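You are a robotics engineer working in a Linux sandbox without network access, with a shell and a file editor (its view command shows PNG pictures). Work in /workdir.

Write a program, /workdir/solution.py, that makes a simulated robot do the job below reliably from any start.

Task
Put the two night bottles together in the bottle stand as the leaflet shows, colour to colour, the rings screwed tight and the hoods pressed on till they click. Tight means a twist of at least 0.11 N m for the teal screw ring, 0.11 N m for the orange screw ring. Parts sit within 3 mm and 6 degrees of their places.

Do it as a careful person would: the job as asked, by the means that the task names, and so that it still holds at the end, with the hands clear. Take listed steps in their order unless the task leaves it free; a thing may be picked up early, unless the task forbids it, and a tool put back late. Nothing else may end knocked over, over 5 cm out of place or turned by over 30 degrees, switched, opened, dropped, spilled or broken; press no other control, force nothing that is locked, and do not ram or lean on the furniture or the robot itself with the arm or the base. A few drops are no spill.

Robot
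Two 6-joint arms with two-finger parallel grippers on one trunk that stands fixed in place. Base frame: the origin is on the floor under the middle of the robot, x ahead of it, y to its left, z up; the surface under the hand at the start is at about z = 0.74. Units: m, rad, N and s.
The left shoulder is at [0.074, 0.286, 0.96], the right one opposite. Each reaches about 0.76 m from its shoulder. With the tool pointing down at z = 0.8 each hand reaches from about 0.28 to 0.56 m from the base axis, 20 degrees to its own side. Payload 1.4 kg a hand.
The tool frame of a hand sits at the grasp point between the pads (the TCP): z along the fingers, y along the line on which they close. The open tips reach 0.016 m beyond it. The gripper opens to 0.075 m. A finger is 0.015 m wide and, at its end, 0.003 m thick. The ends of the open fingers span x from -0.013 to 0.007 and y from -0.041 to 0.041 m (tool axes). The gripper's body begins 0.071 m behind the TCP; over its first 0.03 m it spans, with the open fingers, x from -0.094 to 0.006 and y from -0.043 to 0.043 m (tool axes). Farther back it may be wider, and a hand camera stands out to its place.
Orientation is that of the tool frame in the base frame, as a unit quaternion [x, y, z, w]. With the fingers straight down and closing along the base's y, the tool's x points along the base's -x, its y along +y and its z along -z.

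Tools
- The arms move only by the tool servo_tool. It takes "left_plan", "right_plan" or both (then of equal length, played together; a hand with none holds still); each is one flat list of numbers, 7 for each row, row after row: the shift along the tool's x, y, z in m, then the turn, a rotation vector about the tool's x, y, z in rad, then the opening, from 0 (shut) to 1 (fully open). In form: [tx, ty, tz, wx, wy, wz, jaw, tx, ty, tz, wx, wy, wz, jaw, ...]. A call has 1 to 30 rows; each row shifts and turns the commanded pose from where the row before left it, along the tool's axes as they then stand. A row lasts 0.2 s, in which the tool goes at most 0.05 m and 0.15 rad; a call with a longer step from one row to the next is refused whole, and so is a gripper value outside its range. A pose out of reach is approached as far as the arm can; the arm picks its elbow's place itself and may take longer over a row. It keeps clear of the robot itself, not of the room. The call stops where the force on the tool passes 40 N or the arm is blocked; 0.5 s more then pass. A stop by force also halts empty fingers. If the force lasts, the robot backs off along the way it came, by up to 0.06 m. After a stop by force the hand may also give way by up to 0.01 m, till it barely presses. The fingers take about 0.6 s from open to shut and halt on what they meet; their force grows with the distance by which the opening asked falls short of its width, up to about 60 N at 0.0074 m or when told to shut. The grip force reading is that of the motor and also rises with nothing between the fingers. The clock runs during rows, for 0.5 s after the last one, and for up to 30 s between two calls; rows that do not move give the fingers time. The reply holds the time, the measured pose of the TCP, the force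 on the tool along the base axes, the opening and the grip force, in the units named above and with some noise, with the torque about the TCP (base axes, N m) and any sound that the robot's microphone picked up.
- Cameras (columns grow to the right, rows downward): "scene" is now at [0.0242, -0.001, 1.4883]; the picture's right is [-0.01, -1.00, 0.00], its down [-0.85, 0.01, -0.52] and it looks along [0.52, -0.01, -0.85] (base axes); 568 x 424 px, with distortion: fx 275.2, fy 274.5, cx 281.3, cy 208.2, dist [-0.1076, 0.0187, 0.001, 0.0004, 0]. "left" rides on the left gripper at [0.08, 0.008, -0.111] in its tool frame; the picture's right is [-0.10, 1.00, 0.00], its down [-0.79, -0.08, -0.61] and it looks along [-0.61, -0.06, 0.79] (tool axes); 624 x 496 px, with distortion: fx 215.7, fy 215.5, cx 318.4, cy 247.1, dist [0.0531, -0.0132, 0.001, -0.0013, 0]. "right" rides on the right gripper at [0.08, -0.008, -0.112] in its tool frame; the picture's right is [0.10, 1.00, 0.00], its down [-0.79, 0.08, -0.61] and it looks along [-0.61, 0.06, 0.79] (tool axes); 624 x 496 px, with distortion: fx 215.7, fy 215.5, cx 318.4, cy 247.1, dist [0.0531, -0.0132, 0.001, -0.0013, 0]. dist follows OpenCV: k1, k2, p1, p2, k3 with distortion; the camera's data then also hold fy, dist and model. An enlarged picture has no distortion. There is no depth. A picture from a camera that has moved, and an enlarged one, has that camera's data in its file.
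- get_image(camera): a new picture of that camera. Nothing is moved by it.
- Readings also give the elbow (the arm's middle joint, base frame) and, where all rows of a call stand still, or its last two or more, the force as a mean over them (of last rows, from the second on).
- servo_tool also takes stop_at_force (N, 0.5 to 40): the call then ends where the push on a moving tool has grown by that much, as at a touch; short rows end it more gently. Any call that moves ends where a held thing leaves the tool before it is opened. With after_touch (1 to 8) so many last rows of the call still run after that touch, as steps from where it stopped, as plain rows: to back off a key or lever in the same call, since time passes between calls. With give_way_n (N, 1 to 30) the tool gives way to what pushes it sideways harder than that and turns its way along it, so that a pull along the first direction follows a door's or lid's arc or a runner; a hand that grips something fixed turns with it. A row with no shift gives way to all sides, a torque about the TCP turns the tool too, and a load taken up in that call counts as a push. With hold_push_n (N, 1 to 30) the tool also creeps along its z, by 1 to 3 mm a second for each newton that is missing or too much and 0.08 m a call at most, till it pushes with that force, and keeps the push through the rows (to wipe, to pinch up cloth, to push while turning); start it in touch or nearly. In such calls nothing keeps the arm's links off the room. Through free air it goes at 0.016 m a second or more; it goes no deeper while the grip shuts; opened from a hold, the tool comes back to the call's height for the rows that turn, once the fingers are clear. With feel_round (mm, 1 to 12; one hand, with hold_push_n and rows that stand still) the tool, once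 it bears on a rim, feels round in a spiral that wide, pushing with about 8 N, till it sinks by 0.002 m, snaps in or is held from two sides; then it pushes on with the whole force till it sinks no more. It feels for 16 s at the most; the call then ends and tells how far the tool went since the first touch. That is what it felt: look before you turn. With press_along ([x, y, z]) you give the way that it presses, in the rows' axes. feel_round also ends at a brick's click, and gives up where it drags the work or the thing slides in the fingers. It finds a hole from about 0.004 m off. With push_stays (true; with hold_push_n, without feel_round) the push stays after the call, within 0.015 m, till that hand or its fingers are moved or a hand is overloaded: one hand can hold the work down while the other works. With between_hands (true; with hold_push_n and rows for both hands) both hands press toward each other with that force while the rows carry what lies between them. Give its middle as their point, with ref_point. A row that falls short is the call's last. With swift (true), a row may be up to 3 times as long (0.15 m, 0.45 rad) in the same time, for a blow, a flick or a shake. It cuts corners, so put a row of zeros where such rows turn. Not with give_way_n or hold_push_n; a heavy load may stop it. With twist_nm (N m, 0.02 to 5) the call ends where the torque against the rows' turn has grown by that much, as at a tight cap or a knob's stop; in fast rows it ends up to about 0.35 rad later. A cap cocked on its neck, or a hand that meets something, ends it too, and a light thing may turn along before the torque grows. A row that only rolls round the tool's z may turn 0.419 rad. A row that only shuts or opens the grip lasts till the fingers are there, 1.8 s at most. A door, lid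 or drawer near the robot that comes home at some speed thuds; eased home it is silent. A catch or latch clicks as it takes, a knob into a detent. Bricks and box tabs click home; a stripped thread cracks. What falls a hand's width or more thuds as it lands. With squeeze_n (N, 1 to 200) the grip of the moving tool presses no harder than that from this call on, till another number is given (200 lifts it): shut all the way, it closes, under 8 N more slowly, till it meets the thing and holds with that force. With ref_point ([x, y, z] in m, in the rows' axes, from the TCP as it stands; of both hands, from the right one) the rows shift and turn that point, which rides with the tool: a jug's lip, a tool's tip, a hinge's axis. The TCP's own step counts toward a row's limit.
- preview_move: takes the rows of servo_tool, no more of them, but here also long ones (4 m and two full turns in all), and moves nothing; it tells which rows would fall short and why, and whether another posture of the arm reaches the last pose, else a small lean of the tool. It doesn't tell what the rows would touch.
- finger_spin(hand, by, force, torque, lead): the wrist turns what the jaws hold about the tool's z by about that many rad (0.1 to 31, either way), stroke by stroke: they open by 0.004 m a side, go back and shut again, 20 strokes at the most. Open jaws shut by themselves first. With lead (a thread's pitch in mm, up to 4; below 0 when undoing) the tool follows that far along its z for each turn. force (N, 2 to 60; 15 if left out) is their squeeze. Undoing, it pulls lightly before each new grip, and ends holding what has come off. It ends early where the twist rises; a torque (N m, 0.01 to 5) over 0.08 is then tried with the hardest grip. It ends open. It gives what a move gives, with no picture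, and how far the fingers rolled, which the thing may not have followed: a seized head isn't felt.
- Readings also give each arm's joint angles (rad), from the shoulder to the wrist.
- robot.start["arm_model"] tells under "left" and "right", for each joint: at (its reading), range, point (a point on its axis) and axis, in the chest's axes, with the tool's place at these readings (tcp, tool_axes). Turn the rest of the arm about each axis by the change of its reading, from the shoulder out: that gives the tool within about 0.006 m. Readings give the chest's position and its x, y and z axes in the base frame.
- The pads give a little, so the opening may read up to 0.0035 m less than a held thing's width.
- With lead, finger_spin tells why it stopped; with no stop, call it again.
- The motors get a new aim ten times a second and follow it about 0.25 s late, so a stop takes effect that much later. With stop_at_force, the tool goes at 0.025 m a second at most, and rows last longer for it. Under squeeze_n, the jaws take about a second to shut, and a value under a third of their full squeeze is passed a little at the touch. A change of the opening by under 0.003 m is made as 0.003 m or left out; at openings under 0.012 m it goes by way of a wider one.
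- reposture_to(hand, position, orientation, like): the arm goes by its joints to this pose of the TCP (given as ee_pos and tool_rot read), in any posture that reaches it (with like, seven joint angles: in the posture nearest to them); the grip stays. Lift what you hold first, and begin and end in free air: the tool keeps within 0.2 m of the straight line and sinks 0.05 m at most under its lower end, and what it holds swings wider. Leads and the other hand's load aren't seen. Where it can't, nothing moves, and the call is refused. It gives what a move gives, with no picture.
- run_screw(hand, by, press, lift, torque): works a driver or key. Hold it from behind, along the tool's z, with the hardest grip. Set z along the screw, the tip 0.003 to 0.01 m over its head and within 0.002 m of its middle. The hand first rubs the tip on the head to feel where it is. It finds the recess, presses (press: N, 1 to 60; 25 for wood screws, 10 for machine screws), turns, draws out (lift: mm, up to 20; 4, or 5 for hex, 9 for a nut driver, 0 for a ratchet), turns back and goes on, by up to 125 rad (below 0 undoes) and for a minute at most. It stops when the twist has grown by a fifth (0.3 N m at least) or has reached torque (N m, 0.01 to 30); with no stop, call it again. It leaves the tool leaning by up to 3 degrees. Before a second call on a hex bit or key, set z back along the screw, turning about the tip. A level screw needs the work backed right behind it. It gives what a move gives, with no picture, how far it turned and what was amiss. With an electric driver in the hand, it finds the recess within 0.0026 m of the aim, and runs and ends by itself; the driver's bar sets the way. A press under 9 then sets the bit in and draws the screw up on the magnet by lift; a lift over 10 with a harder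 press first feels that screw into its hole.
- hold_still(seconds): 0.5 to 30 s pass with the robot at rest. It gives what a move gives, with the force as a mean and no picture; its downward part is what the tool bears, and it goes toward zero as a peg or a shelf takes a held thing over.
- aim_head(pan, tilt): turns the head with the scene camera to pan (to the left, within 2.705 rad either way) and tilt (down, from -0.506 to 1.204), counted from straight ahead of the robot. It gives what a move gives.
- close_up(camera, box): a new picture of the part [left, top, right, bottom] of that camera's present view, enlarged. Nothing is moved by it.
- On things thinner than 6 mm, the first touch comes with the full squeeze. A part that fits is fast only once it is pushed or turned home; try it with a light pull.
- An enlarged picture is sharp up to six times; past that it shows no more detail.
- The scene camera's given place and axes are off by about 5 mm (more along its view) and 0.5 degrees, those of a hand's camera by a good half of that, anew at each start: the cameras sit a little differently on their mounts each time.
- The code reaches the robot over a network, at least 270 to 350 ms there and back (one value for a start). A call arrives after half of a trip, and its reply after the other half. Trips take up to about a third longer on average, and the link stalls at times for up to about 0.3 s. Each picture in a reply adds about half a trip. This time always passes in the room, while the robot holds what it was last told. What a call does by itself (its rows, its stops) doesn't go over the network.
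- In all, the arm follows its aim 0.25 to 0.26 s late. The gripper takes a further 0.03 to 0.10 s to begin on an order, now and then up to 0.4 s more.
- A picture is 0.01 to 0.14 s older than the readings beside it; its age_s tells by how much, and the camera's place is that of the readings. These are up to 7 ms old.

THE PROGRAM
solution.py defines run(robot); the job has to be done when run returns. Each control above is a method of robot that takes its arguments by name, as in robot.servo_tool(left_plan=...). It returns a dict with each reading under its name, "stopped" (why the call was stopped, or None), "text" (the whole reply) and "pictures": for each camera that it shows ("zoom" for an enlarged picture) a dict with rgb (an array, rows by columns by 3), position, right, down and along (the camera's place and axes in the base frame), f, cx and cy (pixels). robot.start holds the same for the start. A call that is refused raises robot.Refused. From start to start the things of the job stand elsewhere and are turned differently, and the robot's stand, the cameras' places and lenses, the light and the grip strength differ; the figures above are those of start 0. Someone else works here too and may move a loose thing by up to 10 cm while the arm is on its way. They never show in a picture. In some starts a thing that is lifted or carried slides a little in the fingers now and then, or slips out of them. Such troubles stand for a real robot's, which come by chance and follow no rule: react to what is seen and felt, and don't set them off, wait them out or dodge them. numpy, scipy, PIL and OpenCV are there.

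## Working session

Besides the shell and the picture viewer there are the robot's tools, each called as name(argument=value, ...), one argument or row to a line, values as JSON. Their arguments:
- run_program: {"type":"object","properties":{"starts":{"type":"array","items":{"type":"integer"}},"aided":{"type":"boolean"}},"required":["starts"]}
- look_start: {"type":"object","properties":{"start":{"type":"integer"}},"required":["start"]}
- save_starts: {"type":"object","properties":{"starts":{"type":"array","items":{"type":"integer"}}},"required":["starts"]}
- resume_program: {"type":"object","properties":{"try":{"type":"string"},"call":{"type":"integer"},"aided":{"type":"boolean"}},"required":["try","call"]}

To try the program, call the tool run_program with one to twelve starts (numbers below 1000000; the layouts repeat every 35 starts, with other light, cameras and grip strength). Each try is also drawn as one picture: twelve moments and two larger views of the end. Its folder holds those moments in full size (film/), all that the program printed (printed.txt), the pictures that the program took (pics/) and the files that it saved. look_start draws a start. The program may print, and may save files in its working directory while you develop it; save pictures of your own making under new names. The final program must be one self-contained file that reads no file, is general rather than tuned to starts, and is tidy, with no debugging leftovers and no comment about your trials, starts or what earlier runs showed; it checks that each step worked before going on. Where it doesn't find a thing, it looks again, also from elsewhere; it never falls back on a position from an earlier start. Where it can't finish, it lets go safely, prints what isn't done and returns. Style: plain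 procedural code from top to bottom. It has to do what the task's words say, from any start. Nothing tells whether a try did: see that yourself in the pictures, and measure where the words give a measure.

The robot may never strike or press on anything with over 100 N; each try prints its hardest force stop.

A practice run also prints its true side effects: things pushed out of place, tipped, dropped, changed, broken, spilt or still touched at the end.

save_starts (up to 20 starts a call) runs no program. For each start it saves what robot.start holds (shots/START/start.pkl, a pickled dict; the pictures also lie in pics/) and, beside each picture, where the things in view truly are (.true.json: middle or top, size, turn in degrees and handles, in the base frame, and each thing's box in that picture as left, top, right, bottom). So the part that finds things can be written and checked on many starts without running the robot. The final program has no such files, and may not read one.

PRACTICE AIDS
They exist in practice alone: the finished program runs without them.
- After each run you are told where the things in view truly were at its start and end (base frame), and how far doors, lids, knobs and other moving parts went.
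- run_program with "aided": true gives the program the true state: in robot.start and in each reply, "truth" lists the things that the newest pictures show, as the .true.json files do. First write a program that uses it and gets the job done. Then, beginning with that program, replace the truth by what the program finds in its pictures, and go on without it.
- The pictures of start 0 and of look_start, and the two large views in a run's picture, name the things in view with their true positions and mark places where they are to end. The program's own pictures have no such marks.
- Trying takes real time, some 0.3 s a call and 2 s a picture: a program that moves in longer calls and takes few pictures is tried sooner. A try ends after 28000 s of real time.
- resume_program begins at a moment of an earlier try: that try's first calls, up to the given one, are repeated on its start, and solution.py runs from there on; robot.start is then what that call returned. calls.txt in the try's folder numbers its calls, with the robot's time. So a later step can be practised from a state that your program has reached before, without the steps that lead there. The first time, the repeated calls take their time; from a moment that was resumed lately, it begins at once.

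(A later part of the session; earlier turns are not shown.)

run_program(
  starts=[7,26,11,9,16,19,12,3,22,34,17,5],
  aided=true,
)

```text
start 7: the program ran to its end; ended at 1547 s after 755 calls; force stops 3, the hardest at 40 N; side effects: none; picture: runs/027_start7/film.png
truly, at the start (base frame, m): bottle stand middle [0.415, 0.144, 0.758], turned -104.0 degrees; teal wide bottle middle [0.476, 0.39, 0.79], turned 1.0 degrees; vent tube middle [0.636, 0.17, 0.759], turned -87.0 degrees; wide teat middle [0.589, 0.321, 0.759], turned 22.0 degrees; orange wide bottle middle [0.428, -0.202, 0.79], turned 10.0 degrees; vent tube middle [0.603, 0.057, 0.779], turned 68.0 degrees; wide teat middle [0.475, -0.03, 0.759], turned 105.0 degrees; teal screw ring middle [0.344, 0.364, 0.748], turned 103.0 degrees; teal bottle hood middle [0.495, 0.478, 0.767], turned 43.0 degrees; orange screw ring middle [0.614, -0.059, 0.748], turned 124.0 degrees; orange bottle hood middle [0.39, -0.109, 0.767], turned -38.0 degrees; tube holder middle [0.594, 0.176, 0.777], turned -103.0 degrees
truly, at the end (base frame, m): bottle stand middle [0.415, 0.145, 0.758], turned -104.0 degrees; teal wide bottle middle [0.434, 0.198, 0.802], turned -31.0 degrees; vent tube middle [0.406, 0.091, 0.825], turned -158.0 degrees; orange wide bottle middle [0.406, 0.09, 0.802], turned 25.0 degrees; vent tube middle [0.433, 0.198, 0.825], turned 75.0 degrees; teal screw ring middle [0.434, 0.198, 0.852], turned -19.0 degrees; teal bottle hood middle [0.434, 0.198, 0.874], turned 11.0 degrees; orange screw ring middle [0.406, 0.09, 0.852], turned 49.0 degrees; orange bottle hood middle [0.406, 0.09, 0.874], turned -17.0 degrees
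#169 the orange tube is not where it should be
#282 no longer in the same place: orange teat
#291 no longer in the same place: orange teat
#650 the left hand stopped in row 7 (left hand): the force on the tool passed its limit at 40 N (the readings are from after the stop); the commanded pose is now the measured one
#661 no longer in the same place: orange hood
#673 the left hand stopped in row 5 (left hand): the force on the tool passed its limit at 40 N (the readings are from after the stop); the commanded pose is now the measured one
#686 the left hand stopped in row 2 (left hand): the force on the tool passed its limit at 40 N (the readings are from after the stop); the commanded pose is now the measured one
#755 Both bottles are put together.

start 26: the program ran to its end; ended at 1550 s after 734 calls; force stops 0; side effects: none; picture: runs/027_start26/film.png
truly, at the start (base frame, m): bottle stand middle [0.504, 0.1, 0.758], turned -90.0 degrees; teal wide bottle middle [0.391, -0.007, 0.79], turned 83.0 degrees; vent tube middle [0.592, 0.1, 0.754], turned 59.0 degrees; wide teat middle [0.403, 0.415, 0.759], turned -148.0 degrees; orange wide bottle middle [0.44, -0.273, 0.79], turned -38.0 degrees; vent tube middle [0.666, 0.269, 0.779], turned -13.0 degrees; wide teat middle [0.385, -0.147, 0.759], turned 116.0 degrees; teal screw ring middle [0.36, 0.153, 0.748], turned -22.0 degrees; teal bottle hood middle [0.495, 0.293, 0.767], turned -17.0 degrees; orange screw ring middle [0.633, -0.181, 0.748], turned -41.0 degrees; orange bottle hood middle [0.528, -0.081, 0.767], turned 126.0 degrees
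truly, at the end (base frame, m): bottle stand middle [0.504, 0.1, 0.758], turned -90.0 degrees; teal wide bottle middle [0.51, 0.156, 0.802], turned 76.0 degrees; vent tube middle [0.511, 0.045, 0.825], turned -62.0 degrees; orange wide bottle middle [0.511, 0.045, 0.802], turned -25.0 degrees; vent tube middle [0.51, 0.157, 0.825], turned -61.0 degrees; wide teat middle [0.511, 0.045, 0.873], turned 113.0 degrees; teal screw ring middle [0.51, 0.156, 0.852], turned -139.0 degrees; teal bottle hood middle [0.51, 0.156, 0.874], turned -27.0 degrees; orange screw ring middle [0.511, 0.045, 0.852], turned -127.0 degrees; orange bottle hood middle [0.511, 0.045, 0.874], turned 136.0 degrees
#734 Both bottles are put together.

start 11: the program ran to its end; ended at 446 s after 251 calls; force stops 0; side effects: none; picture: runs/027_start11/film.png
truly, at the start (base frame, m): bottle stand middle [0.39, 0.107, 0.758], turned 9.0 degrees; teal wide bottle middle [0.388, 0.384, 0.79], turned -164.0 degrees; vent tube middle [0.616, 0.033, 0.759], turned -100.0 degrees; wide teat middle [0.441, -0.111, 0.759], turned 10.0 degrees; orange wide bottle middle [0.593, -0.118, 0.79], turned -90.0 degrees; vent tube middle [0.628, 0.135, 0.779], turned 180.0 degrees; wide teat middle [0.553, -0.241, 0.759], turned -82.0 degrees; teal screw ring middle [0.619, 0.29, 0.748], turned 40.0 degrees; teal bottle hood middle [0.518, 0.429, 0.767], turned 111.0 degrees; orange screw ring middle [0.343, -0.13, 0.748], turned -71.0 degrees; orange bottle hood middle [0.586, -0.323, 0.767], turned 70.0 degrees; tube holder middle [0.577, 0.041, 0.777], turned -94.0 degrees
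truly, at the end (base frame, m): bottle stand middle [0.39, 0.107, 0.758], turned 9.0 degrees; teal wide bottle middle [0.335, 0.105, 0.802], turned 142.0 degrees; vent tube middle [0.335, 0.105, 0.825], turned -149.0 degrees; wide teat middle [0.441, -0.111, 0.759], turned 10.0 degrees; orange wide bottle middle [0.445, 0.123, 0.802], turned -59.0 degrees; vent tube middle [0.63, 0.139, 0.754], turned 116.0 degrees; wide teat middle [0.553, -0.241, 0.759], turned -82.0 degrees; teal screw ring middle [0.619, 0.29, 0.748], turned 40.0 degrees; teal bottle hood middle [0.518, 0.429, 0.767], turned 111.0 degrees; orange screw ring middle [0.343, -0.13, 0.748], turned -71.0 degrees; orange bottle hood middle [0.586, -0.323, 0.767], turned 70.0 degrees
#183 the jaws did not close on the orange tube as they should
#193 the orange tube can't be reached
#200 the orange tube can't be reached
#207 the orange tube can't be reached
#214 the orange tube can't be reached
#221 the orange tube can't be reached
#228 the orange tube can't be reached
#235 the orange tube can't be reached
#242 the orange tube can't be reached
#249 the orange tube can't be reached
#251 Not done: orange tube, teal teat, orange teat, teal ring, orange ring, teal hood, orange hood

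start 9: the program ran to its end; ended at 1575 s after 748 calls; force stops 0; side effects: none; picture: runs/027_start9/film.png
truly, at the start (base frame, m): bottle stand middle [0.387, 0.049, 0.758], turned 8.0 degrees; teal wide bottle middle [0.534, 0.19, 0.79], turned -98.0 degrees; vent tube middle [0.259, 0.257, 0.775], turned -53.0 degrees; wide teat middle [0.569, 0.315, 0.759], turned 0.0 degrees; orange wide bottle middle [0.619, -0.114, 0.79], turned -83.0 degrees; vent tube middle [0.36, -0.093, 0.779], turned 154.0 degrees; wide teat middle [0.331, -0.191, 0.759], turned 8.0 degrees; teal screw ring middle [0.323, 0.315, 0.748], turned 40.0 degrees; teal bottle hood middle [0.307, 0.217, 0.767], turned -100.0 degrees; orange screw ring middle [0.527, -0.075, 0.748], turned 21.0 degrees; orange bottle hood middle [0.603, -0.228, 0.767], turned -123.0 degrees
truly, at the end (base frame, m): bottle stand middle [0.387, 0.049, 0.758], turned 8.0 degrees; teal wide bottle middle [0.33, 0.047, 0.802], turned -152.0 degrees; vent tube middle [0.443, 0.064, 0.825], turned -144.0 degrees; wide teat middle [0.444, 0.065, 0.873], turned -44.0 degrees; orange wide bottle middle [0.442, 0.064, 0.802], turned -77.0 degrees; vent tube middle [0.331, 0.047, 0.825], turned 127.0 degrees; teal screw ring middle [0.33, 0.047, 0.852], turned -112.0 degrees; teal bottle hood middle [0.33, 0.047, 0.874], turned -99.0 degrees; orange screw ring middle [0.442, 0.064, 0.852], turned -74.0 degrees; orange bottle hood middle [0.442, 0.064, 0.874], turned -94.0 degrees
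#278 the teal teat is not where it should be
#371 the teal teat sits askew
#748 Both bottles are put together.

start 16: the program ran to its end; ended at 1119 s after 523 calls; force stops 0; side effects: none; picture: runs/027_start16/film.png
truly, at the start (base frame, m): bottle stand middle [0.489, -0.048, 0.758], turned -12.0 degrees; teal wide bottle middle [0.691, 0.105, 0.79], turned -114.0 degrees; vent tube middle [0.572, 0.208, 0.779], turned 162.0 degrees; wide teat middle [0.52, 0.087, 0.759], turned -5.0 degrees; orange wide bottle middle [0.619, -0.219, 0.79], turned 60.0 degrees; vent tube middle [0.564, -0.337, 0.779], turned 18.0 degrees; wide teat middle [0.496, -0.227, 0.759], turned 167.0 degrees; teal screw ring middle [0.41, 0.085, 0.748], turned -71.0 degrees; teal bottle hood middle [0.631, 0.331, 0.767], turned -34.0 degrees; orange screw ring middle [0.561, -0.329, 0.748], turned -21.0 degrees; orange bottle hood middle [0.394, -0.245, 0.767], turned -63.0 degrees
truly, at the end (base frame, m): bottle stand middle [0.489, -0.048, 0.758], turned -12.0 degrees; teal wide bottle middle [0.435, -0.029, 0.802], turned -144.0 degrees; vent tube middle [0.287, 0.206, 0.754], turned -153.0 degrees; wide teat middle [0.52, 0.087, 0.759], turned -5.0 degrees; orange wide bottle middle [0.546, -0.055, 0.802], turned 79.0 degrees; vent tube middle [0.435, -0.03, 0.825], turned 57.0 degrees; wide teat middle [0.496, -0.227, 0.759], turned 167.0 degrees; teal screw ring middle [0.41, 0.085, 0.748], turned -71.0 degrees; teal bottle hood middle [0.631, 0.331, 0.767], turned -34.0 degrees; orange screw ring middle [0.561, -0.329, 0.748], turned -21.0 degrees; orange bottle hood middle [0.394, -0.245, 0.767], turned -63.0 degrees
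#137 the jaws did not close on the teal tube as they should
#164 the jaws did not close on the orange tube as they should
#250 the jaws did not close on the orange tube as they should
#277 the jaws did not close on the orange tube as they should
#310 the jaws did not close on the orange tube as they should
#339 the jaws did not close on the orange tube as they should
#376 the jaws did not close on the orange tube as they should
#404 the jaws did not close on the orange tube as they should
#433 the jaws did not close on the orange tube as they should
#462 the jaws did not close on the orange tube as they should
#523 Not done: orange tube, teal teat, orange teat, teal ring, orange ring, teal hood, orange hood

start 19: the program ran to its end; ended at 1505 s after 681 calls; force stops 0; side effects: none; picture: runs/027_start19/film.png
truly, at the start (base frame, m): bottle stand middle [0.404, 0.012, 0.758], turned 98.0 degrees; teal wide bottle middle [0.553, 0.338, 0.79], turned 7.0 degrees; vent tube middle [0.646, 0.031, 0.754], turned 36.0 degrees; wide teat middle [0.424, 0.349, 0.759], turned 139.0 degrees; orange wide bottle middle [0.629, -0.105, 0.79], turned -88.0 degrees; vent tube middle [0.359, -0.152, 0.779], turned 19.0 degrees; wide teat middle [0.522, -0.059, 0.759], turned 160.0 degrees; teal screw ring middle [0.323, 0.3, 0.748], turned -116.0 degrees; teal bottle hood middle [0.51, 0.225, 0.767], turned 44.0 degrees; orange screw ring middle [0.452, -0.274, 0.748], turned -78.0 degrees; orange bottle hood middle [0.455, -0.184, 0.767], turned -86.0 degrees; tube holder middle [0.576, 0.103, 0.777], turned -98.0 degrees
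truly, at the end (base frame, m): bottle stand middle [0.404, 0.012, 0.758], turned 98.0 degrees; teal wide bottle middle [0.406, -0.044, 0.802], turned -62.0 degrees; vent tube middle [0.39, 0.068, 0.825], turned 113.0 degrees; wide teat middle [0.39, 0.068, 0.873], turned 75.0 degrees; orange wide bottle middle [0.391, 0.067, 0.802], turned -71.0 degrees; vent tube middle [0.406, -0.043, 0.825], turned 8.0 degrees; teal screw ring middle [0.406, -0.044, 0.852], turned 45.0 degrees; teal bottle hood middle [0.406, -0.044, 0.874], turned 4.0 degrees; orange screw ring middle [0.391, 0.067, 0.852], turned -141.0 degrees; orange bottle hood middle [0.391, 0.067, 0.874], turned -56.0 degrees
#681 Both bottles are put together.

start 12: the program ran to its end; ended at 1458 s after 701 calls; force stops 0; side effects: none; picture: runs/027_start12/film.png
truly, at the start (base frame, m): bottle stand middle [0.416, 0.015, 0.758], turned 2.0 degrees; teal wide bottle middle [0.588, 0.132, 0.79], turned 143.0 degrees; vent tube middle [0.584, 0.221, 0.779], turned -40.0 degrees; wide teat middle [0.416, 0.13, 0.759], turned 36.0 degrees; orange wide bottle middle [0.501, -0.351, 0.79], turned 28.0 degrees; vent tube middle [0.472, -0.183, 0.779], turned -55.0 degrees; wide teat middle [0.551, -0.14, 0.759], turned 147.0 degrees; teal screw ring middle [0.756, 0.288, 0.748], turned 154.0 degrees; teal bottle hood middle [0.329, 0.261, 0.767], turned 176.0 degrees; orange screw ring middle [0.669, -0.299, 0.748], turned 2.0 degrees; orange bottle hood middle [0.382, -0.104, 0.767], turned -78.0 degrees; tube holder middle [0.62, 0.0, 0.777], turned -90.0 degrees
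truly, at the end (base frame, m): bottle stand middle [0.416, 0.015, 0.758], turned 2.0 degrees; teal wide bottle middle [0.36, 0.02, 0.802], turned 108.0 degrees; vent tube middle [0.473, 0.022, 0.825], turned -86.0 degrees; wide teat middle [0.472, 0.023, 0.873], turned -18.0 degrees; orange wide bottle middle [0.473, 0.023, 0.802], turned 55.0 degrees; vent tube middle [0.359, 0.02, 0.825], turned -44.0 degrees; teal screw ring middle [0.36, 0.02, 0.852], turned 20.0 degrees; teal bottle hood middle [0.36, 0.02, 0.874], turned 166.0 degrees; orange screw ring middle [0.473, 0.023, 0.852], turned -72.0 degrees; orange bottle hood middle [0.473, 0.023, 0.874], turned -68.0 degrees
#322 the left hand does not get to its place
#701 Both bottles are put together.

start 3: the program ran to its end; ended at 1569 s after 763 calls; force stops 0; side effects: none; picture: runs/027_start3/film.png
truly, at the start (base frame, m): bottle stand middle [0.38, -0.068, 0.758], turned 23.0 degrees; teal wide bottle middle [0.509, 0.087, 0.79], turned 64.0 degrees; vent tube middle [0.533, 0.225, 0.779], turned -131.0 degrees; wide teat middle [0.628, 0.099, 0.759], turned -141.0 degrees; orange wide bottle middle [0.631, -0.269, 0.79], turned -49.0 degrees; vent tube middle [0.381, -0.246, 0.779], turned -131.0 degrees; wide teat middle [0.494, -0.274, 0.759], turned -19.0 degrees; teal screw ring middle [0.337, 0.084, 0.748], turned 128.0 degrees; teal bottle hood middle [0.56, 0.341, 0.767], turned 74.0 degrees; orange screw ring middle [0.405, -0.205, 0.748], turned 90.0 degrees; orange bottle hood middle [0.579, -0.183, 0.767], turned -178.0 degrees; tube holder middle [0.62, -0.05, 0.777], turned -90.0 degrees
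truly, at the end (base frame, m): bottle stand middle [0.38, -0.067, 0.758], turned 23.0 degrees; teal wide bottle middle [0.328, -0.084, 0.802], turned 26.0 degrees; vent tube middle [0.328, -0.085, 0.825], turned 173.0 degrees; wide teat middle [0.43, -0.04, 0.873], turned -179.0 degrees; orange wide bottle middle [0.43, -0.039, 0.802], turned -20.0 degrees; vent tube middle [0.43, -0.04, 0.825], turned -81.0 degrees; teal screw ring middle [0.328, -0.084, 0.852], turned 6.0 degrees; teal bottle hood middle [0.328, -0.084, 0.874], turned 15.0 degrees; orange screw ring middle [0.43, -0.039, 0.852], turned 3.0 degrees; orange bottle hood middle [0.43, -0.039, 0.874], turned -148.0 degrees
#141 the jaws did not close on the teal tube as they should
#470 the right hand stopped in row 4 (right hand): the held thing left the tool; the commanded pose is now the measured one
#499 the right hand stopped in row 3 (right hand): the held thing left the tool; the commanded pose is now the measured one
#763 Both bottles are put together.

start 22: the program ran to its end; ended at 1624 s after 790 calls; force stops 0; side effects: none; picture: runs/027_start22/film.png
truly, at the start (base frame, m): bottle stand middle [0.406, 0.069, 0.758], turned 179.0 degrees; teal wide bottle middle [0.544, 0.405, 0.79], turned 59.0 degrees; vent tube middle [0.658, 0.136, 0.779], turned -56.0 degrees; wide teat middle [0.401, 0.194, 0.759], turned -47.0 degrees; orange wide bottle middle [0.432, -0.195, 0.79], turned -123.0 degrees; vent tube middle [0.569, -0.108, 0.754], turned 93.0 degrees; wide teat middle [0.574, 0.114, 0.759], turned -16.0 degrees; teal screw ring middle [0.426, 0.317, 0.748], turned 90.0 degrees; teal bottle hood middle [0.582, 0.242, 0.767], turned -103.0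 degrees; orange screw ring middle [0.476, -0.076, 0.748], turned 163.0 degrees; orange bottle hood middle [0.518, -0.267, 0.767], turned -2.0 degrees
truly, at the end (base frame, m): bottle stand middle [0.406, 0.069, 0.758], turned 179.0 degrees; teal wide bottle middle [0.463, 0.062, 0.802], turned -15.0 degrees; vent tube middle [0.463, 0.063, 0.825], turned -103.0 degrees; wide teat middle [0.352, 0.064, 0.873], turned -85.0 degrees; orange wide bottle middle [0.351, 0.064, 0.802], turned -107.0 degrees; vent tube middle [0.352, 0.064, 0.825], turned 164.0 degrees; teal screw ring middle [0.463, 0.062, 0.852], turned -44.0 degrees; teal bottle hood middle [0.463, 0.062, 0.874], turned -123.0 degrees; orange screw ring middle [0.351, 0.064, 0.852], turned 78.0 degrees; orange bottle hood middle [0.351, 0.064, 0.874], turned 37.0 degrees
#12 no longer in the same place: teal bottle
#256 the orange tube meets something on its way down
#790 Both bottles are put together.

start 34: the program ran to its end; ended at 1423 s after 646 calls; force stops 0; side effects: none; picture: runs/027_start34/film.png
truly, at the start (base frame, m): bottle stand middle [0.432, 0.064, 0.758], turned -87.0 degrees; teal wide bottle middle [0.642, 0.41, 0.79], turned 125.0 degrees; vent tube middle [0.515, 0.037, 0.754], turned 176.0 degrees; wide teat middle [0.381, 0.355, 0.759], turned -137.0 degrees; orange wide bottle middle [0.519, -0.118, 0.79], turned -107.0 degrees; vent tube middle [0.371, 0.217, 0.779], turned 92.0 degrees; wide teat middle [0.312, 0.021, 0.759], turned -163.0 degrees; teal screw ring middle [0.447, 0.251, 0.748], turned 17.0 degrees; teal bottle hood middle [0.539, 0.235, 0.767], turned 145.0 degrees; orange screw ring middle [0.489, -0.29, 0.748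], turned -107.0 degrees; orange bottle hood middle [0.718, -0.167, 0.767], turned 14.0 degrees; tube holder middle [0.565, 0.09, 0.777], turned -60.0 degrees; leaflet middle [0.769, 0.11, 0.873], turned -91.0 degrees
truly, at the end (base frame, m): bottle stand middle [0.433, 0.065, 0.758], turned -87.0 degrees; teal wide bottle middle [0.437, 0.121, 0.802], turned 79.0 degrees; vent tube middle [0.443, 0.01, 0.825], turned -74.0 degrees; orange wide bottle middle [0.442, 0.009, 0.802], turned -105.0 degrees; vent tube middle [0.437, 0.121, 0.825], turned 83.0 degrees; wide teat middle [0.443, 0.01, 0.873], turned -170.0 degrees; teal screw ring middle [0.437, 0.121, 0.852], turned -93.0 degrees; teal bottle hood middle [0.437, 0.121, 0.874], turned 135.0 degrees; orange screw ring middle [0.442, 0.009, 0.852], turned -174.0 degrees; orange bottle hood middle [0.442, 0.009, 0.874], turned 15.0 degrees
#646 Both bottles are put together.

start 17: the program ran to its end; ended at 1545 s after 732 calls; force stops 0; side effects: none; picture: runs/027_start17/film.png
truly, at the start (base frame, m): bottle stand middle [0.518, 0.042, 0.758], turned -89.0 degrees; teal wide bottle middle [0.601, 0.223, 0.79], turned 95.0 degrees; vent tube middle [0.405, -0.002, 0.779], turned -66.0 degrees; wide teat middle [0.358, 0.146, 0.759], turned 69.0 degrees; orange wide bottle middle [0.644, -0.153, 0.79], turned 39.0 degrees; vent tube middle [0.468, -0.275, 0.779], turned 62.0 degrees; wide teat middle [0.399, -0.095, 0.759], turned 119.0 degrees; teal screw ring middle [0.411, 0.359, 0.748], turned -69.0 degrees; teal bottle hood middle [0.559, 0.341, 0.767], turned -169.0 degrees; orange screw ring middle [0.534, -0.17, 0.748], turned 165.0 degrees; orange bottle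 hood middle [0.572, -0.291, 0.767], turned 95.0 degrees; tube holder middle [0.62, 0.05, 0.777], turned -90.0 degrees
truly, at the end (base frame, m): bottle stand middle [0.519, 0.043, 0.758], turned -89.0 degrees; teal wide bottle middle [0.525, 0.101, 0.802], turned 66.0 degrees; vent tube middle [0.525, 0.1, 0.825], turned -62.0 degrees; orange wide bottle middle [0.527, -0.011, 0.802], turned 37.0 degrees; vent tube middle [0.526, -0.01, 0.825], turned 66.0 degrees; wide teat middle [0.527, -0.01, 0.873], turned 103.0 degrees; teal screw ring middle [0.525, 0.101, 0.852], turned 156.0 degrees; teal bottle hood middle [0.525, 0.101, 0.874], turned 172.0 degrees; orange screw ring middle [0.527, -0.011, 0.852], turned 54.0 degrees; orange bottle hood middle [0.527, -0.011, 0.874], turned 125.0 degrees
#457 the right hand stopped in row 3 (right hand): the held thing left the tool; the commanded pose is now the measured one
#732 Both bottles are put together.

start 5: the program ran to its end; ended at 999 s after 513 calls; force stops 0; side effects: none; picture: runs/027_start5/film.png
truly, at the start (base frame, m): bottle stand middle [0.408, -0.045, 0.758], turned 5.0 degrees; teal wide bottle middle [0.47, 0.174, 0.79], turned -132.0 degrees; vent tube middle [0.357, 0.263, 0.754], turned 3.0 degrees; wide teat middle [0.462, 0.086, 0.759], turned 51.0 degrees; orange wide bottle middle [0.302, 0.076, 0.79], turned 40.0 degrees; vent tube middle [0.611, -0.122, 0.779], turned -168.0 degrees; wide teat middle [0.535, -0.157, 0.759], turned 153.0 degrees; teal screw ring middle [0.363, 0.326, 0.748], turned -67.0 degrees; teal bottle hood middle [0.571, 0.169, 0.767], turned -127.0 degrees; orange screw ring middle [0.626, -0.252, 0.748], turned -66.0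 degrees; orange bottle hood middle [0.529, -0.246, 0.767], turned 78.0 degrees
truly, at the end (base frame, m): bottle stand middle [0.408, -0.045, 0.758], turned 5.0 degrees; teal wide bottle middle [0.353, -0.044, 0.802], turned -162.0 degrees; vent tube middle [0.463, -0.033, 0.825], turned 1.0 degrees; wide teat middle [0.353, -0.043, 0.873], turned -4.0 degrees; orange wide bottle middle [0.464, -0.033, 0.802], turned -3.0 degrees; vent tube middle [0.353, -0.043, 0.825], turned -149.0 degrees; wide teat middle [0.464, -0.034, 0.873], turned 156.0 degrees; teal screw ring middle [0.389, 0.287, 0.748], turned -26.0 degrees; teal bottle hood middle [0.571, 0.169, 0.767], turned -127.0 degrees; orange screw ring middle [0.464, -0.033, 0.852], turned -150.0 degrees; orange bottle hood middle [0.529, -0.246, 0.767], turned 78.0 degrees
#316 the left hand stopped in row 6 (left hand): the held thing left the tool; the commanded pose is now the measured one
#452 the teal ring can't be reached
#462 the teal ring can't be reached
#469 the teal ring can't be reached
#476 the teal ring can't be reached
#483 the teal ring can't be reached
#490 the teal ring can't be reached
#497 the teal ring can't be reached
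#504 the teal ring can't be reached
#511 the teal ring can't be reached
#513 Not done: teal ring, teal hood, orange hood
```

```bash
cd /workdir && awk '/pick orange tube/{f=1} f' runs/027_start11/log.txt | head -60 | cut -c1-260
```

```text
#160 pick orange tube left tube lean 36 az 340 cost 1.4 open 44.4
#161  travel right [250.0, -500.0, 1000.0] miss [-2.1, -1.2, 2.8] F [1.4, -1.1, -0.2] T [0.02, -0.03, -0.07] o 0.0356/0.2
#162  travel left [619.7, 150.0, 877.3] miss [0.4, 0.0, 0.8] F [-0.6, 0.5, 0.7] T [0.03, 0.09, -0.08] o 0.0452/0.0
#163  check left otub:0.77/3 osle:0.56/4 tsle:0.67/3 otea:0.72/0 ohoo:0.63/3 missing []
#164   appr 0 True miss [2.2, -2.3, -0.4] rot 0.6 F [-6.6, 2.4, 0.2] T [0.07, 0.06, -0.03] o 0.0452/0.0
#165  look True orange tube otub:0.76/0 x  [0.0, -0.3] true [628, 135, 779] t0 est-true [-2.5, 10.0, 0.3]
#168   appr 22.0 True miss [-2.6, -0.3, 0.5] rot 0.6 F [-6.0, 1.6, 0.8] T [0.01, -0.07, -0.05] o 0.0452/0.1
#169  look True orange tube otub:0.77/0 x  [0.1, -0.3] true [628, 135, 779] t0 est-true [-2.3, 10.0, 0.3]
#173   appr 8.0 True miss [-0.4, -0.9, 1.3] rot 0.3 F [1.4, -0.8, 1.4] T [-0.02, 0.06, 0.06] o 0.0452/0.1
#175   appr 0 True miss [-1.3, 1.8, -0.7] rot 0.3 F [-7.6, 2.7, 0.2] T [-0.02, 0.01, 0.0] o 0.0452/0.1
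#176   rise F [-1.6, 0.6, -1.9] T [-0.04, -0.05, 0.05] o 0.0452/0.1
#182   appr 0 True miss [0.4, 0.4, 1.2] rot 0.2 F [-3.9, 1.1, 0.9] T [-0.01, 0.07, -0.01] o 0.0452/0.0
#183   jaws 0 F [-0.1, 0.1, 0.9] T [-0.03, 0.08, 0.01] o 0.0/39.6
#183 PRINT the jaws did not close on the orange tube as they should
#183   unload from [618.9, 146.4, 824.1] F [-0.1, 0.1, 0.9] T [-0.03, 0.08, 0.01] o 0.0/39.6
#183   unloaded [618.9, 146.4, 824.1] F [-0.1, 0.1, 0.9] T [-0.03, 0.08, 0.01] o 0.0/39.6
#185   jaws 14.0 F [-1.9, 0.6, -0.0] T [0.01, 0.02, 0.02] o 0.014/0.1
#187 CHECKPOINT next orange tube t 377.6 cpu 26
#188  travel left [250.0, 500.0, 1000.0] miss [-4.8, -0.4, 0.3] F [3.1, 2.0, 1.4] T [-0.01, -0.06, -0.01] o 0.014/0.1
#192  check scene ttub:0.77/0 tbot:0.83/2 tsoc:0.73/0 obot:0.75/0 osoc:0.71/0 tsle:0.79/2 osle:0.81/4 otub:0.33/0! thoo:0.64/0 trin:0.73/0 missing []
#192  check scene ttub:0.76/0 tbot:0.85/2 tsoc:0.73/0 orin:0.78/0 obot:0.78/0 ttea:0.89/0 osoc:0.71/0 tsle:0.86/2 osle:0.82/3 otea:0.79/0 otub:0.24/0! ohoo:0.75/0 trin:0.73/0 missing ['orange tube']
#192  check scene orin:0.80/0 ttea:0.87/0 tsle:0.87/2 otea:0.86/0 ohoo:0.83/0 missing ['orange tube']
#192   found orange tube [628.4, 152.6, 752.9] tilt 76 true [630, 139, 754] t76 est-true [-1.6, 13.6, -1.1]
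#192  search scene missing []
#193  check scene obot:0.77/0 tsle:0.67/13 osle:0.48/2 otub:0.87/1 trin:0.70/1 missing []
#193 PRINT the orange tube can't be reached
#195 CHECKPOINT next orange tube t 391.8 cpu 29
#199  check scene ttub:0.81/0 tbot:0.84/1 tsoc:0.73/0 obot:0.76/0 osoc:0.74/0 tsle:0.85/2 osle:0.81/4 otub:0.75/0 thoo:0.65/0 trin:0.72/0 missing []
#199  check scene ttub:0.77/0 tbot:0.86/1 tsoc:0.73/0 orin:0.79/0 obot:0.77/0 ttea:0.88/0 osoc:0.72/0 tsle:0.86/2 osle:0.83/4 otea:0.83/0 ohoo:0.76/0 otub:0.72/0 trin:0.73/1 missing []
#199  check scene orin:0.80/0 ttea:0.86/0 tsle:0.85/2 otea:0.86/0 ohoo:0.80/0 missing []
#199  search scene missing []
#200  check scene obot:0.79/0 tsle:0.70/12 osle:0.74/10 otub:0.87/1 trin:0.71/1 missing []
#200 PRINT the orange tube can't be reached
#202 CHECKPOINT next orange tube t 398.4 cpu 30
#206  check scene ttub:0.79/0 tbot:0.84/1 tsoc:0.76/0 obot:0.76/0 osoc:0.74/0 tsle:0.83/2 osle:0.84/2 otub:0.75/0 thoo:0.65/0 trin:0.74/0 missing []
#206  check scene ttub:0.77/0 tbot:0.83/1 tsoc:0.73/0 orin:0.79/0 obot:0.79/0 ttea:0.87/0 osoc:0.70/0 tsle:0.85/2 osle:0.83/3 otea:0.81/0 ohoo:0.76/0 otub:0.73/0 trin:0.75/0 missing []
#206  check scene orin:0.80/0 ttea:0.85/0 tsle:0.85/2 otea:0.88/0 ohoo:0.77/0 missing []
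#206  search scene missing []
#207  check scene obot:0.74/0 tsle:0.70/12 osle:0.72/9 otub:0.88/0 trin:0.72/1 missing []
#207 PRINT the orange tube can't be reached
#209 CHECKPOINT next orange tube t 405.2 cpu 31
#213  check scene ttub:0.80/0 tbot:0.84/1 tsoc:0.73/0 obot:0.77/0 osoc:0.74/0 tsle:0.82/2 osle:0.81/3 otub:0.74/0 thoo:0.65/0 trin:0.75/0 missing []
#213  check scene ttub:0.78/0 tbot:0.86/1 tsoc:0.72/0 orin:0.79/0 obot:0.78/0 ttea:0.87/0 osoc:0.71/0 tsle:0.84/2 osle:0.85/3 otea:0.81/0 ohoo:0.75/0 otub:0.74/0 trin:0.73/0 missing []
#213  check scene orin:0.80/0 ttea:0.86/0 tsle:0.85/2 otea:0.86/0 ohoo:0.77/0 missing []
#213  search scene missing []
#214  check scene obot:0.81/0 tsle:0.70/10 osle:0.74/9 otub:0.87/0 trin:0.70/1 missing []
#214 PRINT the orange tube can't be reached
#216 CHECKPOINT next orange tube t 411.8 cpu 33
#220  check scene ttub:0.81/0 tbot:0.82/1 tsoc:0.73/0 obot:0.76/0 osoc:0.75/0 tsle:0.82/2 osle:0.81/2 otub:0.75/0 thoo:0.65/0 trin:0.76/0 missing []
#220  check scene ttub:0.77/0 tbot:0.83/1 tsoc:0.73/0 orin:0.79/0 obot:0.76/0 ttea:0.87/0 osoc:0.70/0 tsle:0.84/2 osle:0.83/3 otea:0.81/0 ohoo:0.75/0 otub:0.75/0 trin:0.73/0 missing []
#220  check scene orin:0.81/0 ttea:0.86/0 tsle:0.84/2 otea:0.85/0 ohoo:0.76/0 missing []
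#220  search scene missing []
#221  check scene obot:0.81/0 tsle:0.68/10 osle:0.76/8 otub:0.86/0 trin:0.71/1 missing []
#221 PRINT the orange tube can't be reached
#223 CHECKPOINT next orange tube t 418.6 cpu 34
#227  check scene ttub:0.79/0 tbot:0.83/1 tsoc:0.73/0 obot:0.78/0 osoc:0.74/0 tsle:0.83/2 osle:0.83/1 otub:0.75/0 thoo:0.65/0 trin:0.76/0 missing []
#227  check scene ttub:0.77/0 tbot:0.83/1 tsoc:0.73/0 orin:0.79/0 obot:0.76/0 ttea:0.87/0 osoc:0.72/0 tsle:0.86/2 osle:0.85/3 otea:0.81/0 ohoo:0.76/0 otub:0.74/0 trin:0.75/0 missing []
#227  check scene orin:0.80/0 ttea:0.86/0 tsle:0.85/2 otea:0.86/0 ohoo:0.79/0 missing []
#227  search scene missing []
#228  check scene obot:0.81/0 tsle:0.70/10 osle:0.73/8 otub:0.87/0 trin:0.71/1 missing []
```

```bash
cd /workdir && awk '/pick teal tube/{f=1} f' runs/027_start16/log.txt | head -130 | cut -c1-240
```

```text
#122 pick teal tube left tube lean 28 az 350 cost 1.0 open 44.4
#123  travel right [250.0, -500.0, 1000.0] miss [0.7, -1.8, 0.3] F [-0.1, 0.6, 1.3] T [-0.01, 0.01, -0.04] o 0.0683/0.0
#124  travel left [572.1, 207.2, 877.7] miss [2.6, 1.9, -0.1] F [-2.4, 0.6, 0.6] T [-0.02, 0.04, -0.1] o 0.0444/0.0
#125  check left ttub:0.74/0 otea:0.71/0 thoo:0.50/0 obot:0.89/0 osoc:0.74/1 osle:0.60/3 tsle:0.57/1 missing []
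#127   appr 0 True miss [0.1, -0.1, -0.6] rot 0.3 F [-4.1, 1.2, 0.5] T [-0.01, 0.03, -0.04] o 0.0444/0.1
#128  look True teal tube ttub:0.74/0 x  [0.2, -0.3] true [572, 208, 779] t0 est-true [4.8, -2.7, 0.4]
#130   appr 22.0 True miss [0.7, 0.6, -0.6] rot 0.2 F [0.0, 0.5, 1.6] T [-0.03, 0.07, -0.09] o 0.0444/0.0
#131  look True teal tube ttub:0.75/0 x  [0.3, -0.4] true [572, 208, 779] t0 est-true [4.8, -2.7, 0.4]
#134   appr 8.0 True miss [0.2, -0.2, 1.2] rot 0.2 F [0.2, 0.2, 2.2] T [0.01, 0.08, -0.04] o 0.0444/0.1
#136   appr 0 True miss [0.2, -0.0, -0.3] rot 0.4 F [-3.2, 0.7, 1.4] T [0.02, 0.06, -0.09] o 0.0444/0.1
#137   jaws 0 F [-1.1, 0.3, 1.0] T [0.01, 0.06, -0.03] o 0.0/1.9
#137 PRINT the jaws did not close on the teal tube as they should
#137   unload from [573.6, 206.1, 827.7] F [-1.1, 0.3, 1.0] T [0.01, 0.06, -0.03] o 0.0/1.9
#137   unloaded [573.6, 206.1, 827.7] F [-1.1, 0.3, 1.0] T [0.01, 0.06, -0.03] o 0.0/1.9
#139   jaws 14.0 F [-4.4, 0.9, 0.4] T [0.0, -0.03, -0.02] o 0.0139/0.0
#141 CHECKPOINT next teal tube t 289.4 cpu 24
#142  travel left [250.0, 500.0, 1000.0] miss [-1.0, -1.0, 0.5] F [2.3, 2.0, 0.9] T [0.07, -0.01, 0.08] o 0.0139/0.1
#146  check scene tbot:0.74/1 tsoc:0.75/0 trin:0.69/0 obot:0.68/2 otea:0.82/0 osoc:0.58/0 ttub:0.09/0! osle:0.79/2 thoo:0.63/0 missing ['teal tube']
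#146  check scene tbot:0.85/3 tsoc:0.74/0 trin:0.73/0 ohoo:0.79/2 obot:0.88/7 otea:0.86/0 ttea:0.90/0 osoc:0.64/1 otub:0.80/0 osle:0.80/1 tsle:0.78/1 orin:0.75/0 thoo:0.63/0 missing ['teal tube']
#146  check scene tbot:0.84/1 tsoc:0.76/0 ohoo:0.82/1 obot:0.88/3 ttea:0.89/0 osoc:0.65/1 otub:0.76/0 osle:0.81/1 tsle:0.80/1 orin:0.69/0 missing ['teal tube']
#146   found teal tube [587.1, 192.6, 752.9] tilt 76 true [582, 194, 754] t76 est-true [5.1, -1.4, -1.1]
#146  search scene missing []
#147  check scene otea:0.71/2 ttub:0.90/1 thoo:0.37/0 missing []
#147 pick orange tube left tube's stem lean 100 az 340 cost 3.7 open 33.6
#148  travel left [574.8, 194.9, 875.7] miss [1.1, -1.0, -1.3] F [-7.5, 1.6, -0.5] T [0.06, 0.06, -0.02] o 0.034/0.1
#149  check left otub:0.78/0 otea:0.73/0 thoo:0.52/0 obot:0.80/0 osoc:0.73/1 osle:0.61/0 tsle:0.69/1 ttea:0.83/1 ttub:0.78/2 orin:0.63/0 missing []
#154   appr 0 True miss [-0.9, 0.7, -0.2] rot 0.1 F [-0.8, 0.3, 2.0] T [0.0, 0.07, -0.06] o 0.034/0.1
#155  look True orange tube otub:0.86/0 x  [1.1, 1.1] true [582, 194, 754] t76 est-true [4.9, -2.5, -1.5]
#157   appr 22.0 True miss [-1.7, 1.3, 0.5] rot 0.5 F [-5.0, 1.2, 1.3] T [-0.03, -0.01, 0.02] o 0.034/0.0
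#158  look True orange tube otub:0.84/0 x  [1.2, 1.2] true [582, 194, 754] t76 est-true [4.8, -2.5, -1.3]
#160   appr 8.0 True miss [0.7, -0.0, 0.2] rot 0.0 F [-4.2, 0.8, 1.6] T [0.01, 0.06, 0.08] o 0.034/0.1
#163   appr 0 True miss [-0.6, 0.4, -0.2] rot 0.1 F [-0.2, -0.1, 1.8] T [0.03, 0.05, 0.06] o 0.034/0.1
#164   jaws 0 F [-1.1, -0.1, 1.7] T [-0.02, 0.07, 0.08] o 0.0099/23.3
#164 PRINT the jaws did not close on the orange tube as they should
#164   unload from [575.7, 195.9, 761.9] F [-1.1, -0.1, 1.7] T [-0.02, 0.07, 0.08] o 0.0099/23.3
#164   unloaded [575.7, 195.9, 761.9] F [-1.1, -0.1, 1.7] T [-0.02, 0.07, 0.08] o 0.0099/23.3
#166   jaws 23.7 F [-0.2, -0.3, 1.2] T [0.02, 0.02, 0.06] o 0.0238/0.2
#168 CHECKPOINT next teal tube t 350.1 cpu 32
#169  travel left [250.0, 500.0, 1000.0] miss [-1.0, 0.0, 3.3] F [2.7, 2.5, 1.5] T [0.01, -0.05, 0.04] o 0.0238/0.0
#173  check scene tbot:0.73/1 tsoc:0.75/0 trin:0.70/0 obot:0.89/1 otea:0.83/0 osoc:0.58/0 otub:0.77/1 osle:0.80/2 thoo:0.62/0 missing []
#173  check scene tbot:0.81/1 tsoc:0.78/0 trin:0.74/0 ohoo:0.80/0 obot:0.88/2 otea:0.89/0 ttea:0.92/0 osoc:0.65/0 otub:0.74/0 ttub:0.80/0 osle:0.79/1 tsle:0.80/1 orin:0.72/0 thoo:0.62/0 missing []
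#173  check scene tbot:0.82/0 tsoc:0.71/0 ohoo:0.81/0 obot:0.90/1 ttea:0.91/0 osoc:0.64/0 ttub:0.78/0 osle:0.82/1 tsle:0.74/1 orin:0.69/0 missing []
#173  search scene missing []
#174  check scene otea:0.74/1 otub:0.90/5 thoo:0.37/0 missing []
#174 pick teal tube right tube lean 20 az 0 cost 0.7 open 44.4
#175  travel right [564.1, -335.0, 877.7] miss [0.7, -0.7, 0.2] F [-6.2, 0.2, -0.6] T [-0.02, 0.05, 0.02] o 0.0442/0.0
#176  check right ttub:0.64/6 ttea:0.77/1 orin:0.67/2 obot:0.89/4 osoc:0.82/0 tsle:0.53/0 osle:0.64/2 missing []
#177   appr 0 True miss [-0.6, -4.5, 3.6] rot 0.7 F [7.5, -0.2, 0.2] T [0.04, 0.02, 0.03] o 0.0442/0.1
#178  look True teal tube ttub:0.68/0 x  [0.1, -0.7] true [564, -337, 779] t0 est-true [2.1, 0.5, 0.3]
#181   appr 22.0 True miss [0.2, 0.2, 0.3] rot 0.5 F [-0.3, 0.0, 0.0] T [-0.02, 0.0, -0.05] o 0.0442/0.1
#182  look True teal tube ttub:0.68/0 x  [0.2, -0.7] true [564, -337, 779] t0 est-true [2.0, 0.5, 0.2]
#185   appr 8.0 True miss [1.2, 0.9, 1.5] rot 0.4 F [-3.1, 0.7, 1.0] T [-0.08, 0.05, -0.07] o 0.0442/0.0
#187   appr 0 True miss [1.5, 1.1, 0.2] rot 0.2 F [0.5, -0.1, 1.4] T [-0.04, 0.06, 0.04] o 0.0442/0.2
#188   rise F [-0.4, -0.0, -1.8] T [-0.05, -0.05, 0.04] o 0.0442/0.1
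#193   appr 0 True miss [-0.3, 0.7, -0.5] rot 0.5 F [-2.4, -0.0, 1.4] T [-0.02, 0.05, 0.04] o 0.0442/0.1
#194   jaws 0 F [-0.3, 0.0, 2.3] T [0.04, 0.12, 0.0] o 0.021/12.3
#195   rise F [-6.4, 0.2, -1.6] T [0.03, -0.06, 0.01] o 0.021/12.5
#195 seat teal tube cost 0.4
#196  travel right [439.7, -31.1, 955.4] miss [0.5, -0.0, 1.3] F [4.7, 4.2, 1.3] T [-0.02, 0.05, 0.0] o 0.021/12.0
#197  check right tbot:0.59/7 tsoc:0.35/3! obot:0.85/7 osoc:0.61/1 trin:0.69/9 otea:0.88/0 tsle:0.66/3 osle:0.57/1 otub:1.00/0 thoo:0.36/0 missing []
#198  travel left [274.7, 158.0, 940.0] miss [-0.5, -3.4, 3.3] F [1.7, -0.6, 1.6] T [0.12, 0.03, -0.01] o 0.075/0.0
#199  check left trin:0.66/0 tbot:0.66/0 otea:0.94/1 tsoc:0.76/1 otub:0.73/2 thoo:0.59/2 obot:0.94/0 osoc:0.67/1 ohoo:0.55/1 osle:0.72/0 ttea:0.89/3 orin:0.66/0 missing []
#199  watch True
#201  look True teal tube tsoc:0.90/9 tbot:0.56/1 ttub:0.93/3 | tbot:0.51/5 ttub:0.30/16! x [34.8, -0.0, 82.1] [-0.2, -0.8] true [435, -44, 908] t2 est-true [3.4, -0.7, -1.2]
#204   appr 70.5 True miss [0.3, 1.1, 0.3] rot 0.1 F [5.2, 4.0, 1.0] T [-0.05, 0.01, 0.04] o 0.021/11.4
#209   appr 20.0 True miss [0.8, -1.0, -0.0] rot 0.4 F [-0.6, -0.2, 1.6] T [0.02, 0.02, -0.02] o 0.021/12.1
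#211  look True teal tube tsoc:0.91/7 tbot:0.56/3 ttub:0.91/1 | tsoc:0.80/3 tbot:0.66/7 ttub:0.40/4! x [32.3, -0.1, 81.3] [-0.2, -1.0] true [438, -32, 847] t1 est-true [4.4, -1.1, -0.8]
#214   appr 9.0 True miss [1.2, 0.3, -0.7] rot 0.4 F [2.1, 1.3, 0.9] T [-0.01, 0.05, 0.06] o 0.021/12.1
#215   rise F [1.0, 0.3, -2.5] T [0.05, -0.06, 0.09] o 0.021/12.0
#220   appr 9.0 True miss [-1.0, -0.4, -0.1] rot 0.5 F [-2.9, -1.6, 0.2] T [-0.01, 0.03, 0.0] o 0.021/12.2
#223   appr 0 True miss [0.3, 0.4, -0.7] rot 0.5 F [-0.5, 0.3, 1.7] T [-0.01, 0.03, -0.02] o 0.021/11.7
#225  look True teal tube tsoc:0.89/7 tbot:0.54/4 ttub:0.87/0 | tsoc:0.88/0 tbot:0.64/3 ttub:0.34/3! x [32.1, -0.1, 81.1] [-0.2, -0.7] true [436, -31, 827] t1 est-true [4.0, -0.6, -0.7]
#225   unload from [442.0, -30.0, 874.0] F [-0.5, 0.3, 1.7] T [-0.01, 0.03, -0.02] o 0.021/11.7
#225   unloaded [442.0, -30.0, 874.0] F [-0.5, 0.3, 1.7] T [-0.01, 0.03, -0.02] o 0.021/11.7
#226   jaws 35.4 F [-3.5, -2.7, 0.0] T [-0.03, 0.04, 0.01] o 0.0349/0.1
#227   rise F [0.3, 0.4, -2.3] T [0.02, -0.08, 0.01] o 0.0349/0.1
#229  look True teal tube tsoc:0.90/4 tbot:0.57/0 ttub:0.80/0 | tsoc:0.89/3 tbot:0.69/4 ttub:0.59/1 x [0.4, -0.7, 32.8] [-0.1, -0.2] true [435, -30, 825] t0 est-true [5.3, -0.5, -0.4]
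#229 CHECKPOINT next orange tube t 468.5 cpu 42
#229 pick orange tube left tube's stem lean 100 az 340 cost 3.6 open 33.6
#230  travel right [250.0, -500.0, 1000.0] miss [-1.0, -1.2, 2.3] F [3.0, -2.2, 1.6] T [-0.05, -0.03, -0.06] o 0.0349/0.1
#231  travel left [573.2, 192.8, 876.9] miss [-1.1, 0.2, -0.3] F [-6.9, 1.7, -0.9] T [0.01, -0.03, -0.06] o 0.033/0.0
#232  check left otub:0.73/0 otea:0.75/0 thoo:0.52/0 obot:0.77/0 osoc:0.74/1 osle:0.64/2 tsle:0.71/0 ttea:0.86/0 orin:0.55/0 missing []
#237   appr 0 True miss [0.9, -0.7, 0.2] rot 0.4 F [-2.3, 0.6, 1.1] T [0.02, 0.02, 0.03] o 0.033/0.0
#238  look True orange tube otub:0.84/0 x  [-0.1, 1.5] true [582, 192, 754] t76 est-true [3.4, -2.5, -0.7]
#240   appr 22.0 True miss [-0.2, 0.2, -0.3] rot 0.3 F [-0.1, -0.2, 2.0] T [0.04, 0.06, 0.0] o 0.033/0.1
#241  look True orange tube otub:0.84/0 x  [-0.1, 1.6] true [582, 192, 754] t76 est-true [3.3, -2.5, -0.7]
#245   appr 8.0 True miss [0.6, 0.6, 1.5] rot 0.1 F [2.2, -0.2, 0.6] T [0.06, 0.05, -0.02] o 0.033/0.1
#249   appr 0 True miss [0.3, -0.2, 1.8] rot 0.6 F [0.8, -0.4, 1.4] T [0.06, 0.05, -0.01] o 0.033/0.0
#250   jaws 0 F [-0.9, -0.0, 2.0] T [0.08, 0.05, 0.04] o 0.0099/26.5
#250 PRINT the jaws did not close on the orange tube as they should
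#250   unload from [574.5, 193.8, 762.0] F [-0.9, -0.0, 2.0] T [0.08, 0.05, 0.04] o 0.0099/26.5
#250   unloaded [574.5, 193.8, 762.0] F [-0.9, -0.0, 2.0] T [0.08, 0.05, 0.04] o 0.0099/26.5
#252   jaws 23.9 F [2.0, -0.2, 0.8] T [0.0, 0.03, 0.01] o 0.0238/0.0
#254 CHECKPOINT next orange tube t 530.4 cpu 47
#255  travel left [250.0, 500.0, 1000.0] miss [0.2, 0.9, 1.6] F [0.8, 0.6, 0.4] T [-0.03, -0.05, 0.06] o 0.0238/0.1
#259  check scene tbot:0.77/0 trin:0.72/0 tsoc:0.74/0 obot:0.89/0 otea:0.85/0 osoc:0.58/0 otub:0.74/1 osle:0.76/2 thoo:0.62/0 missing []
#259  check scene ttub:0.63/0 tbot:0.83/0 trin:0.74/0 tsoc:0.77/1 ohoo:0.80/0 obot:0.90/1 otea:0.88/0 osoc:0.65/0 ttea:0.92/0 otub:0.71/0 osle:0.82/1 tsle:0.81/1 orin:0.78/0 thoo:0.61/0 missing []
#259  check scene ttub:0.74/0 tbot:0.82/0 tsoc:0.77/1 ohoo:0.82/0 obot:0.87/1 osoc:0.66/0 ttea:0.89/0 osle:0.82/2 tsle:0.90/2 orin:0.73/0 missing []
#259  search scene missing []
#260  check scene otea:0.73/0 otub:0.90/4 thoo:0.37/0 missing []
#260 pick orange tube left tube's stem lean 100 az 340 cost 3.6 open 33.6
#261  travel left [573.0, 191.6, 875.8] miss [4.4, -0.5, 1.0] F [-5.4, 1.2, -0.1] T [0.02, 0.02, -0.01] o 0.0339/0.0
#262  check left otub:0.77/0 otea:0.78/0 thoo:0.54/0 obot:0.80/0 osoc:0.77/1 osle:0.66/1 tsle:0.65/0 ttea:0.84/0 orin:0.55/0 missing []
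#267   appr 0 True miss [0.3, 0.3, 0.6] rot 0.3 F [-0.4, 0.2, 2.0] T [0.07, 0.05, -0.02] o 0.0339/0.1
#268  look True orange tube otub:0.87/0 x  [-1.3, 2.0] true [582, 191, 754] t76 est-true [3.4, -2.6, -0.7]
#270   appr 22.0 True miss [-1.2, -0.6, 0.1] rot 0.1 F [-0.1, -0.2, 1.9] T [0.09, 0.04, -0.04] o 0.0339/0.1
#271  look True orange tube otub:0.83/0 x  [-1.4, 2.1] true [582, 191, 754] t76 est-true [3.4, -2.6, -0.6]
#273   appr 8.0 True miss [1.0, -0.6, 0.8] rot 0.3 F [-4.8, 0.9, 1.7] T [0.07, 0.03, -0.03] o 0.0339/0.1
#276   appr 0 True miss [0.0, 0.2, 0.5] rot 0.4 F [0.1, -0.1, 2.0] T [-0.02, 0.06, 0.01] o 0.0339/0.1
#277   jaws 0 F [-0.7, -0.0, 2.1] T [0.02, 0.03, 0.0] o 0.01/16.8
#277 PRINT the jaws did not close on the orange tube as they should
#277   unload from [573.4, 192.1, 762.6] F [-0.7, -0.0, 2.1] T [0.02, 0.03, 0.0] o 0.01/16.8
#277   unloaded [573.4, 192.1, 762.6] F [-0.7, -0.0, 2.1] T [0.02, 0.03, 0.0] o 0.01/16.8
#279   jaws 24.0 F [-0.5, 0.0, 1.4] T [0.01, 0.04, 0.0] o 0.024/0.1
#281 CHECKPOINT next orange tube t 590.6 cpu 54
#282  travel left [250.0, 500.0, 1000.0] miss [-4.0, -1.1, 1.9] F [3.2, 2.5, 1.5] T [-0.02, -0.02, 0.09] o 0.024/0.1
#286  check scene ttub:0.72/0 tbot:0.73/0 trin:0.70/0 tsoc:0.76/0 obot:0.92/0 otea:0.88/0 osoc:0.59/0 otub:0.73/0 osle:0.84/2 thoo:0.62/0 missing []
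#286  check scene ttub:0.59/0 tbot:0.76/0 trin:0.72/0 tsoc:0.77/1 ohoo:0.80/0 obot:0.90/1 otea:0.88/0 osoc:0.64/0 ttea:0.92/0 otub:0.70/0 osle:0.78/1 tsle:0.80/1 orin:0.76/0 thoo:0.61/0 missing []
#286  check scene ttub:0.68/0 tbot:0.83/0 tsoc:0.75/0 ohoo:0.83/0 obot:0.90/1 osoc:0.65/0 ttea:0.90/0 osle:0.81/2 tsle:0.89/3 orin:0.72/0 missing []
#286  search scene missing []
#287  check scene otea:0.68/1 otub:0.89/5 thoo:0.41/0 missing []
#287 pick orange tube left tube's stem lean 100 az 340 cost 3.6 open 33.6
#288  travel left [572.9, 190.7, 875.7] miss [1.1, -1.6, 1.9] F [-5.6, 1.0, -0.3] T [0.03, 0.02, -0.01] o 0.034/0.0
#289  check left otub:0.80/0 otea:0.77/0 thoo:0.54/0 obot:0.81/0 osoc:0.74/1 osle:0.60/0 tsle:0.66/0 orin:0.53/0 missing []
#294   appr 0 True miss [-0.1, 0.4, -0.2] rot 0.3 F [0.0, 0.4, 1.7] T [0.06, 0.03, -0.02] o 0.034/0.1
#295  look True orange tube otub:0.86/0 x  [-2.6, 2.5] true [582, 191, 754] t76 est-true [3.0, -3.6, -0.8]
#297   appr 22.0 True miss [0.5, 0.8, 1.6] rot 0.3 F [-5.0, 1.5, 1.3] T [0.01, 0.04, -0.03] o 0.034/0.1
#298  look True orange tube otub:0.85/0 x  [-2.6, 2.6] true [582, 191, 754] t76 est-true [3.0, -3.7, -0.7]
#300   appr 8.0 True miss [0.0, 0.2, 0.3] rot 0.2 F [-1.6, 0.3, 1.8] T [0.02, 0.07, -0.03] o 0.034/0.0
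#303   appr 0 True miss [-1.6, 0.1, -0.0] rot 0.2 F [-4.6, 1.1, 1.1] T [-0.01, -0.07, -0.02] o 0.034/0.0
```

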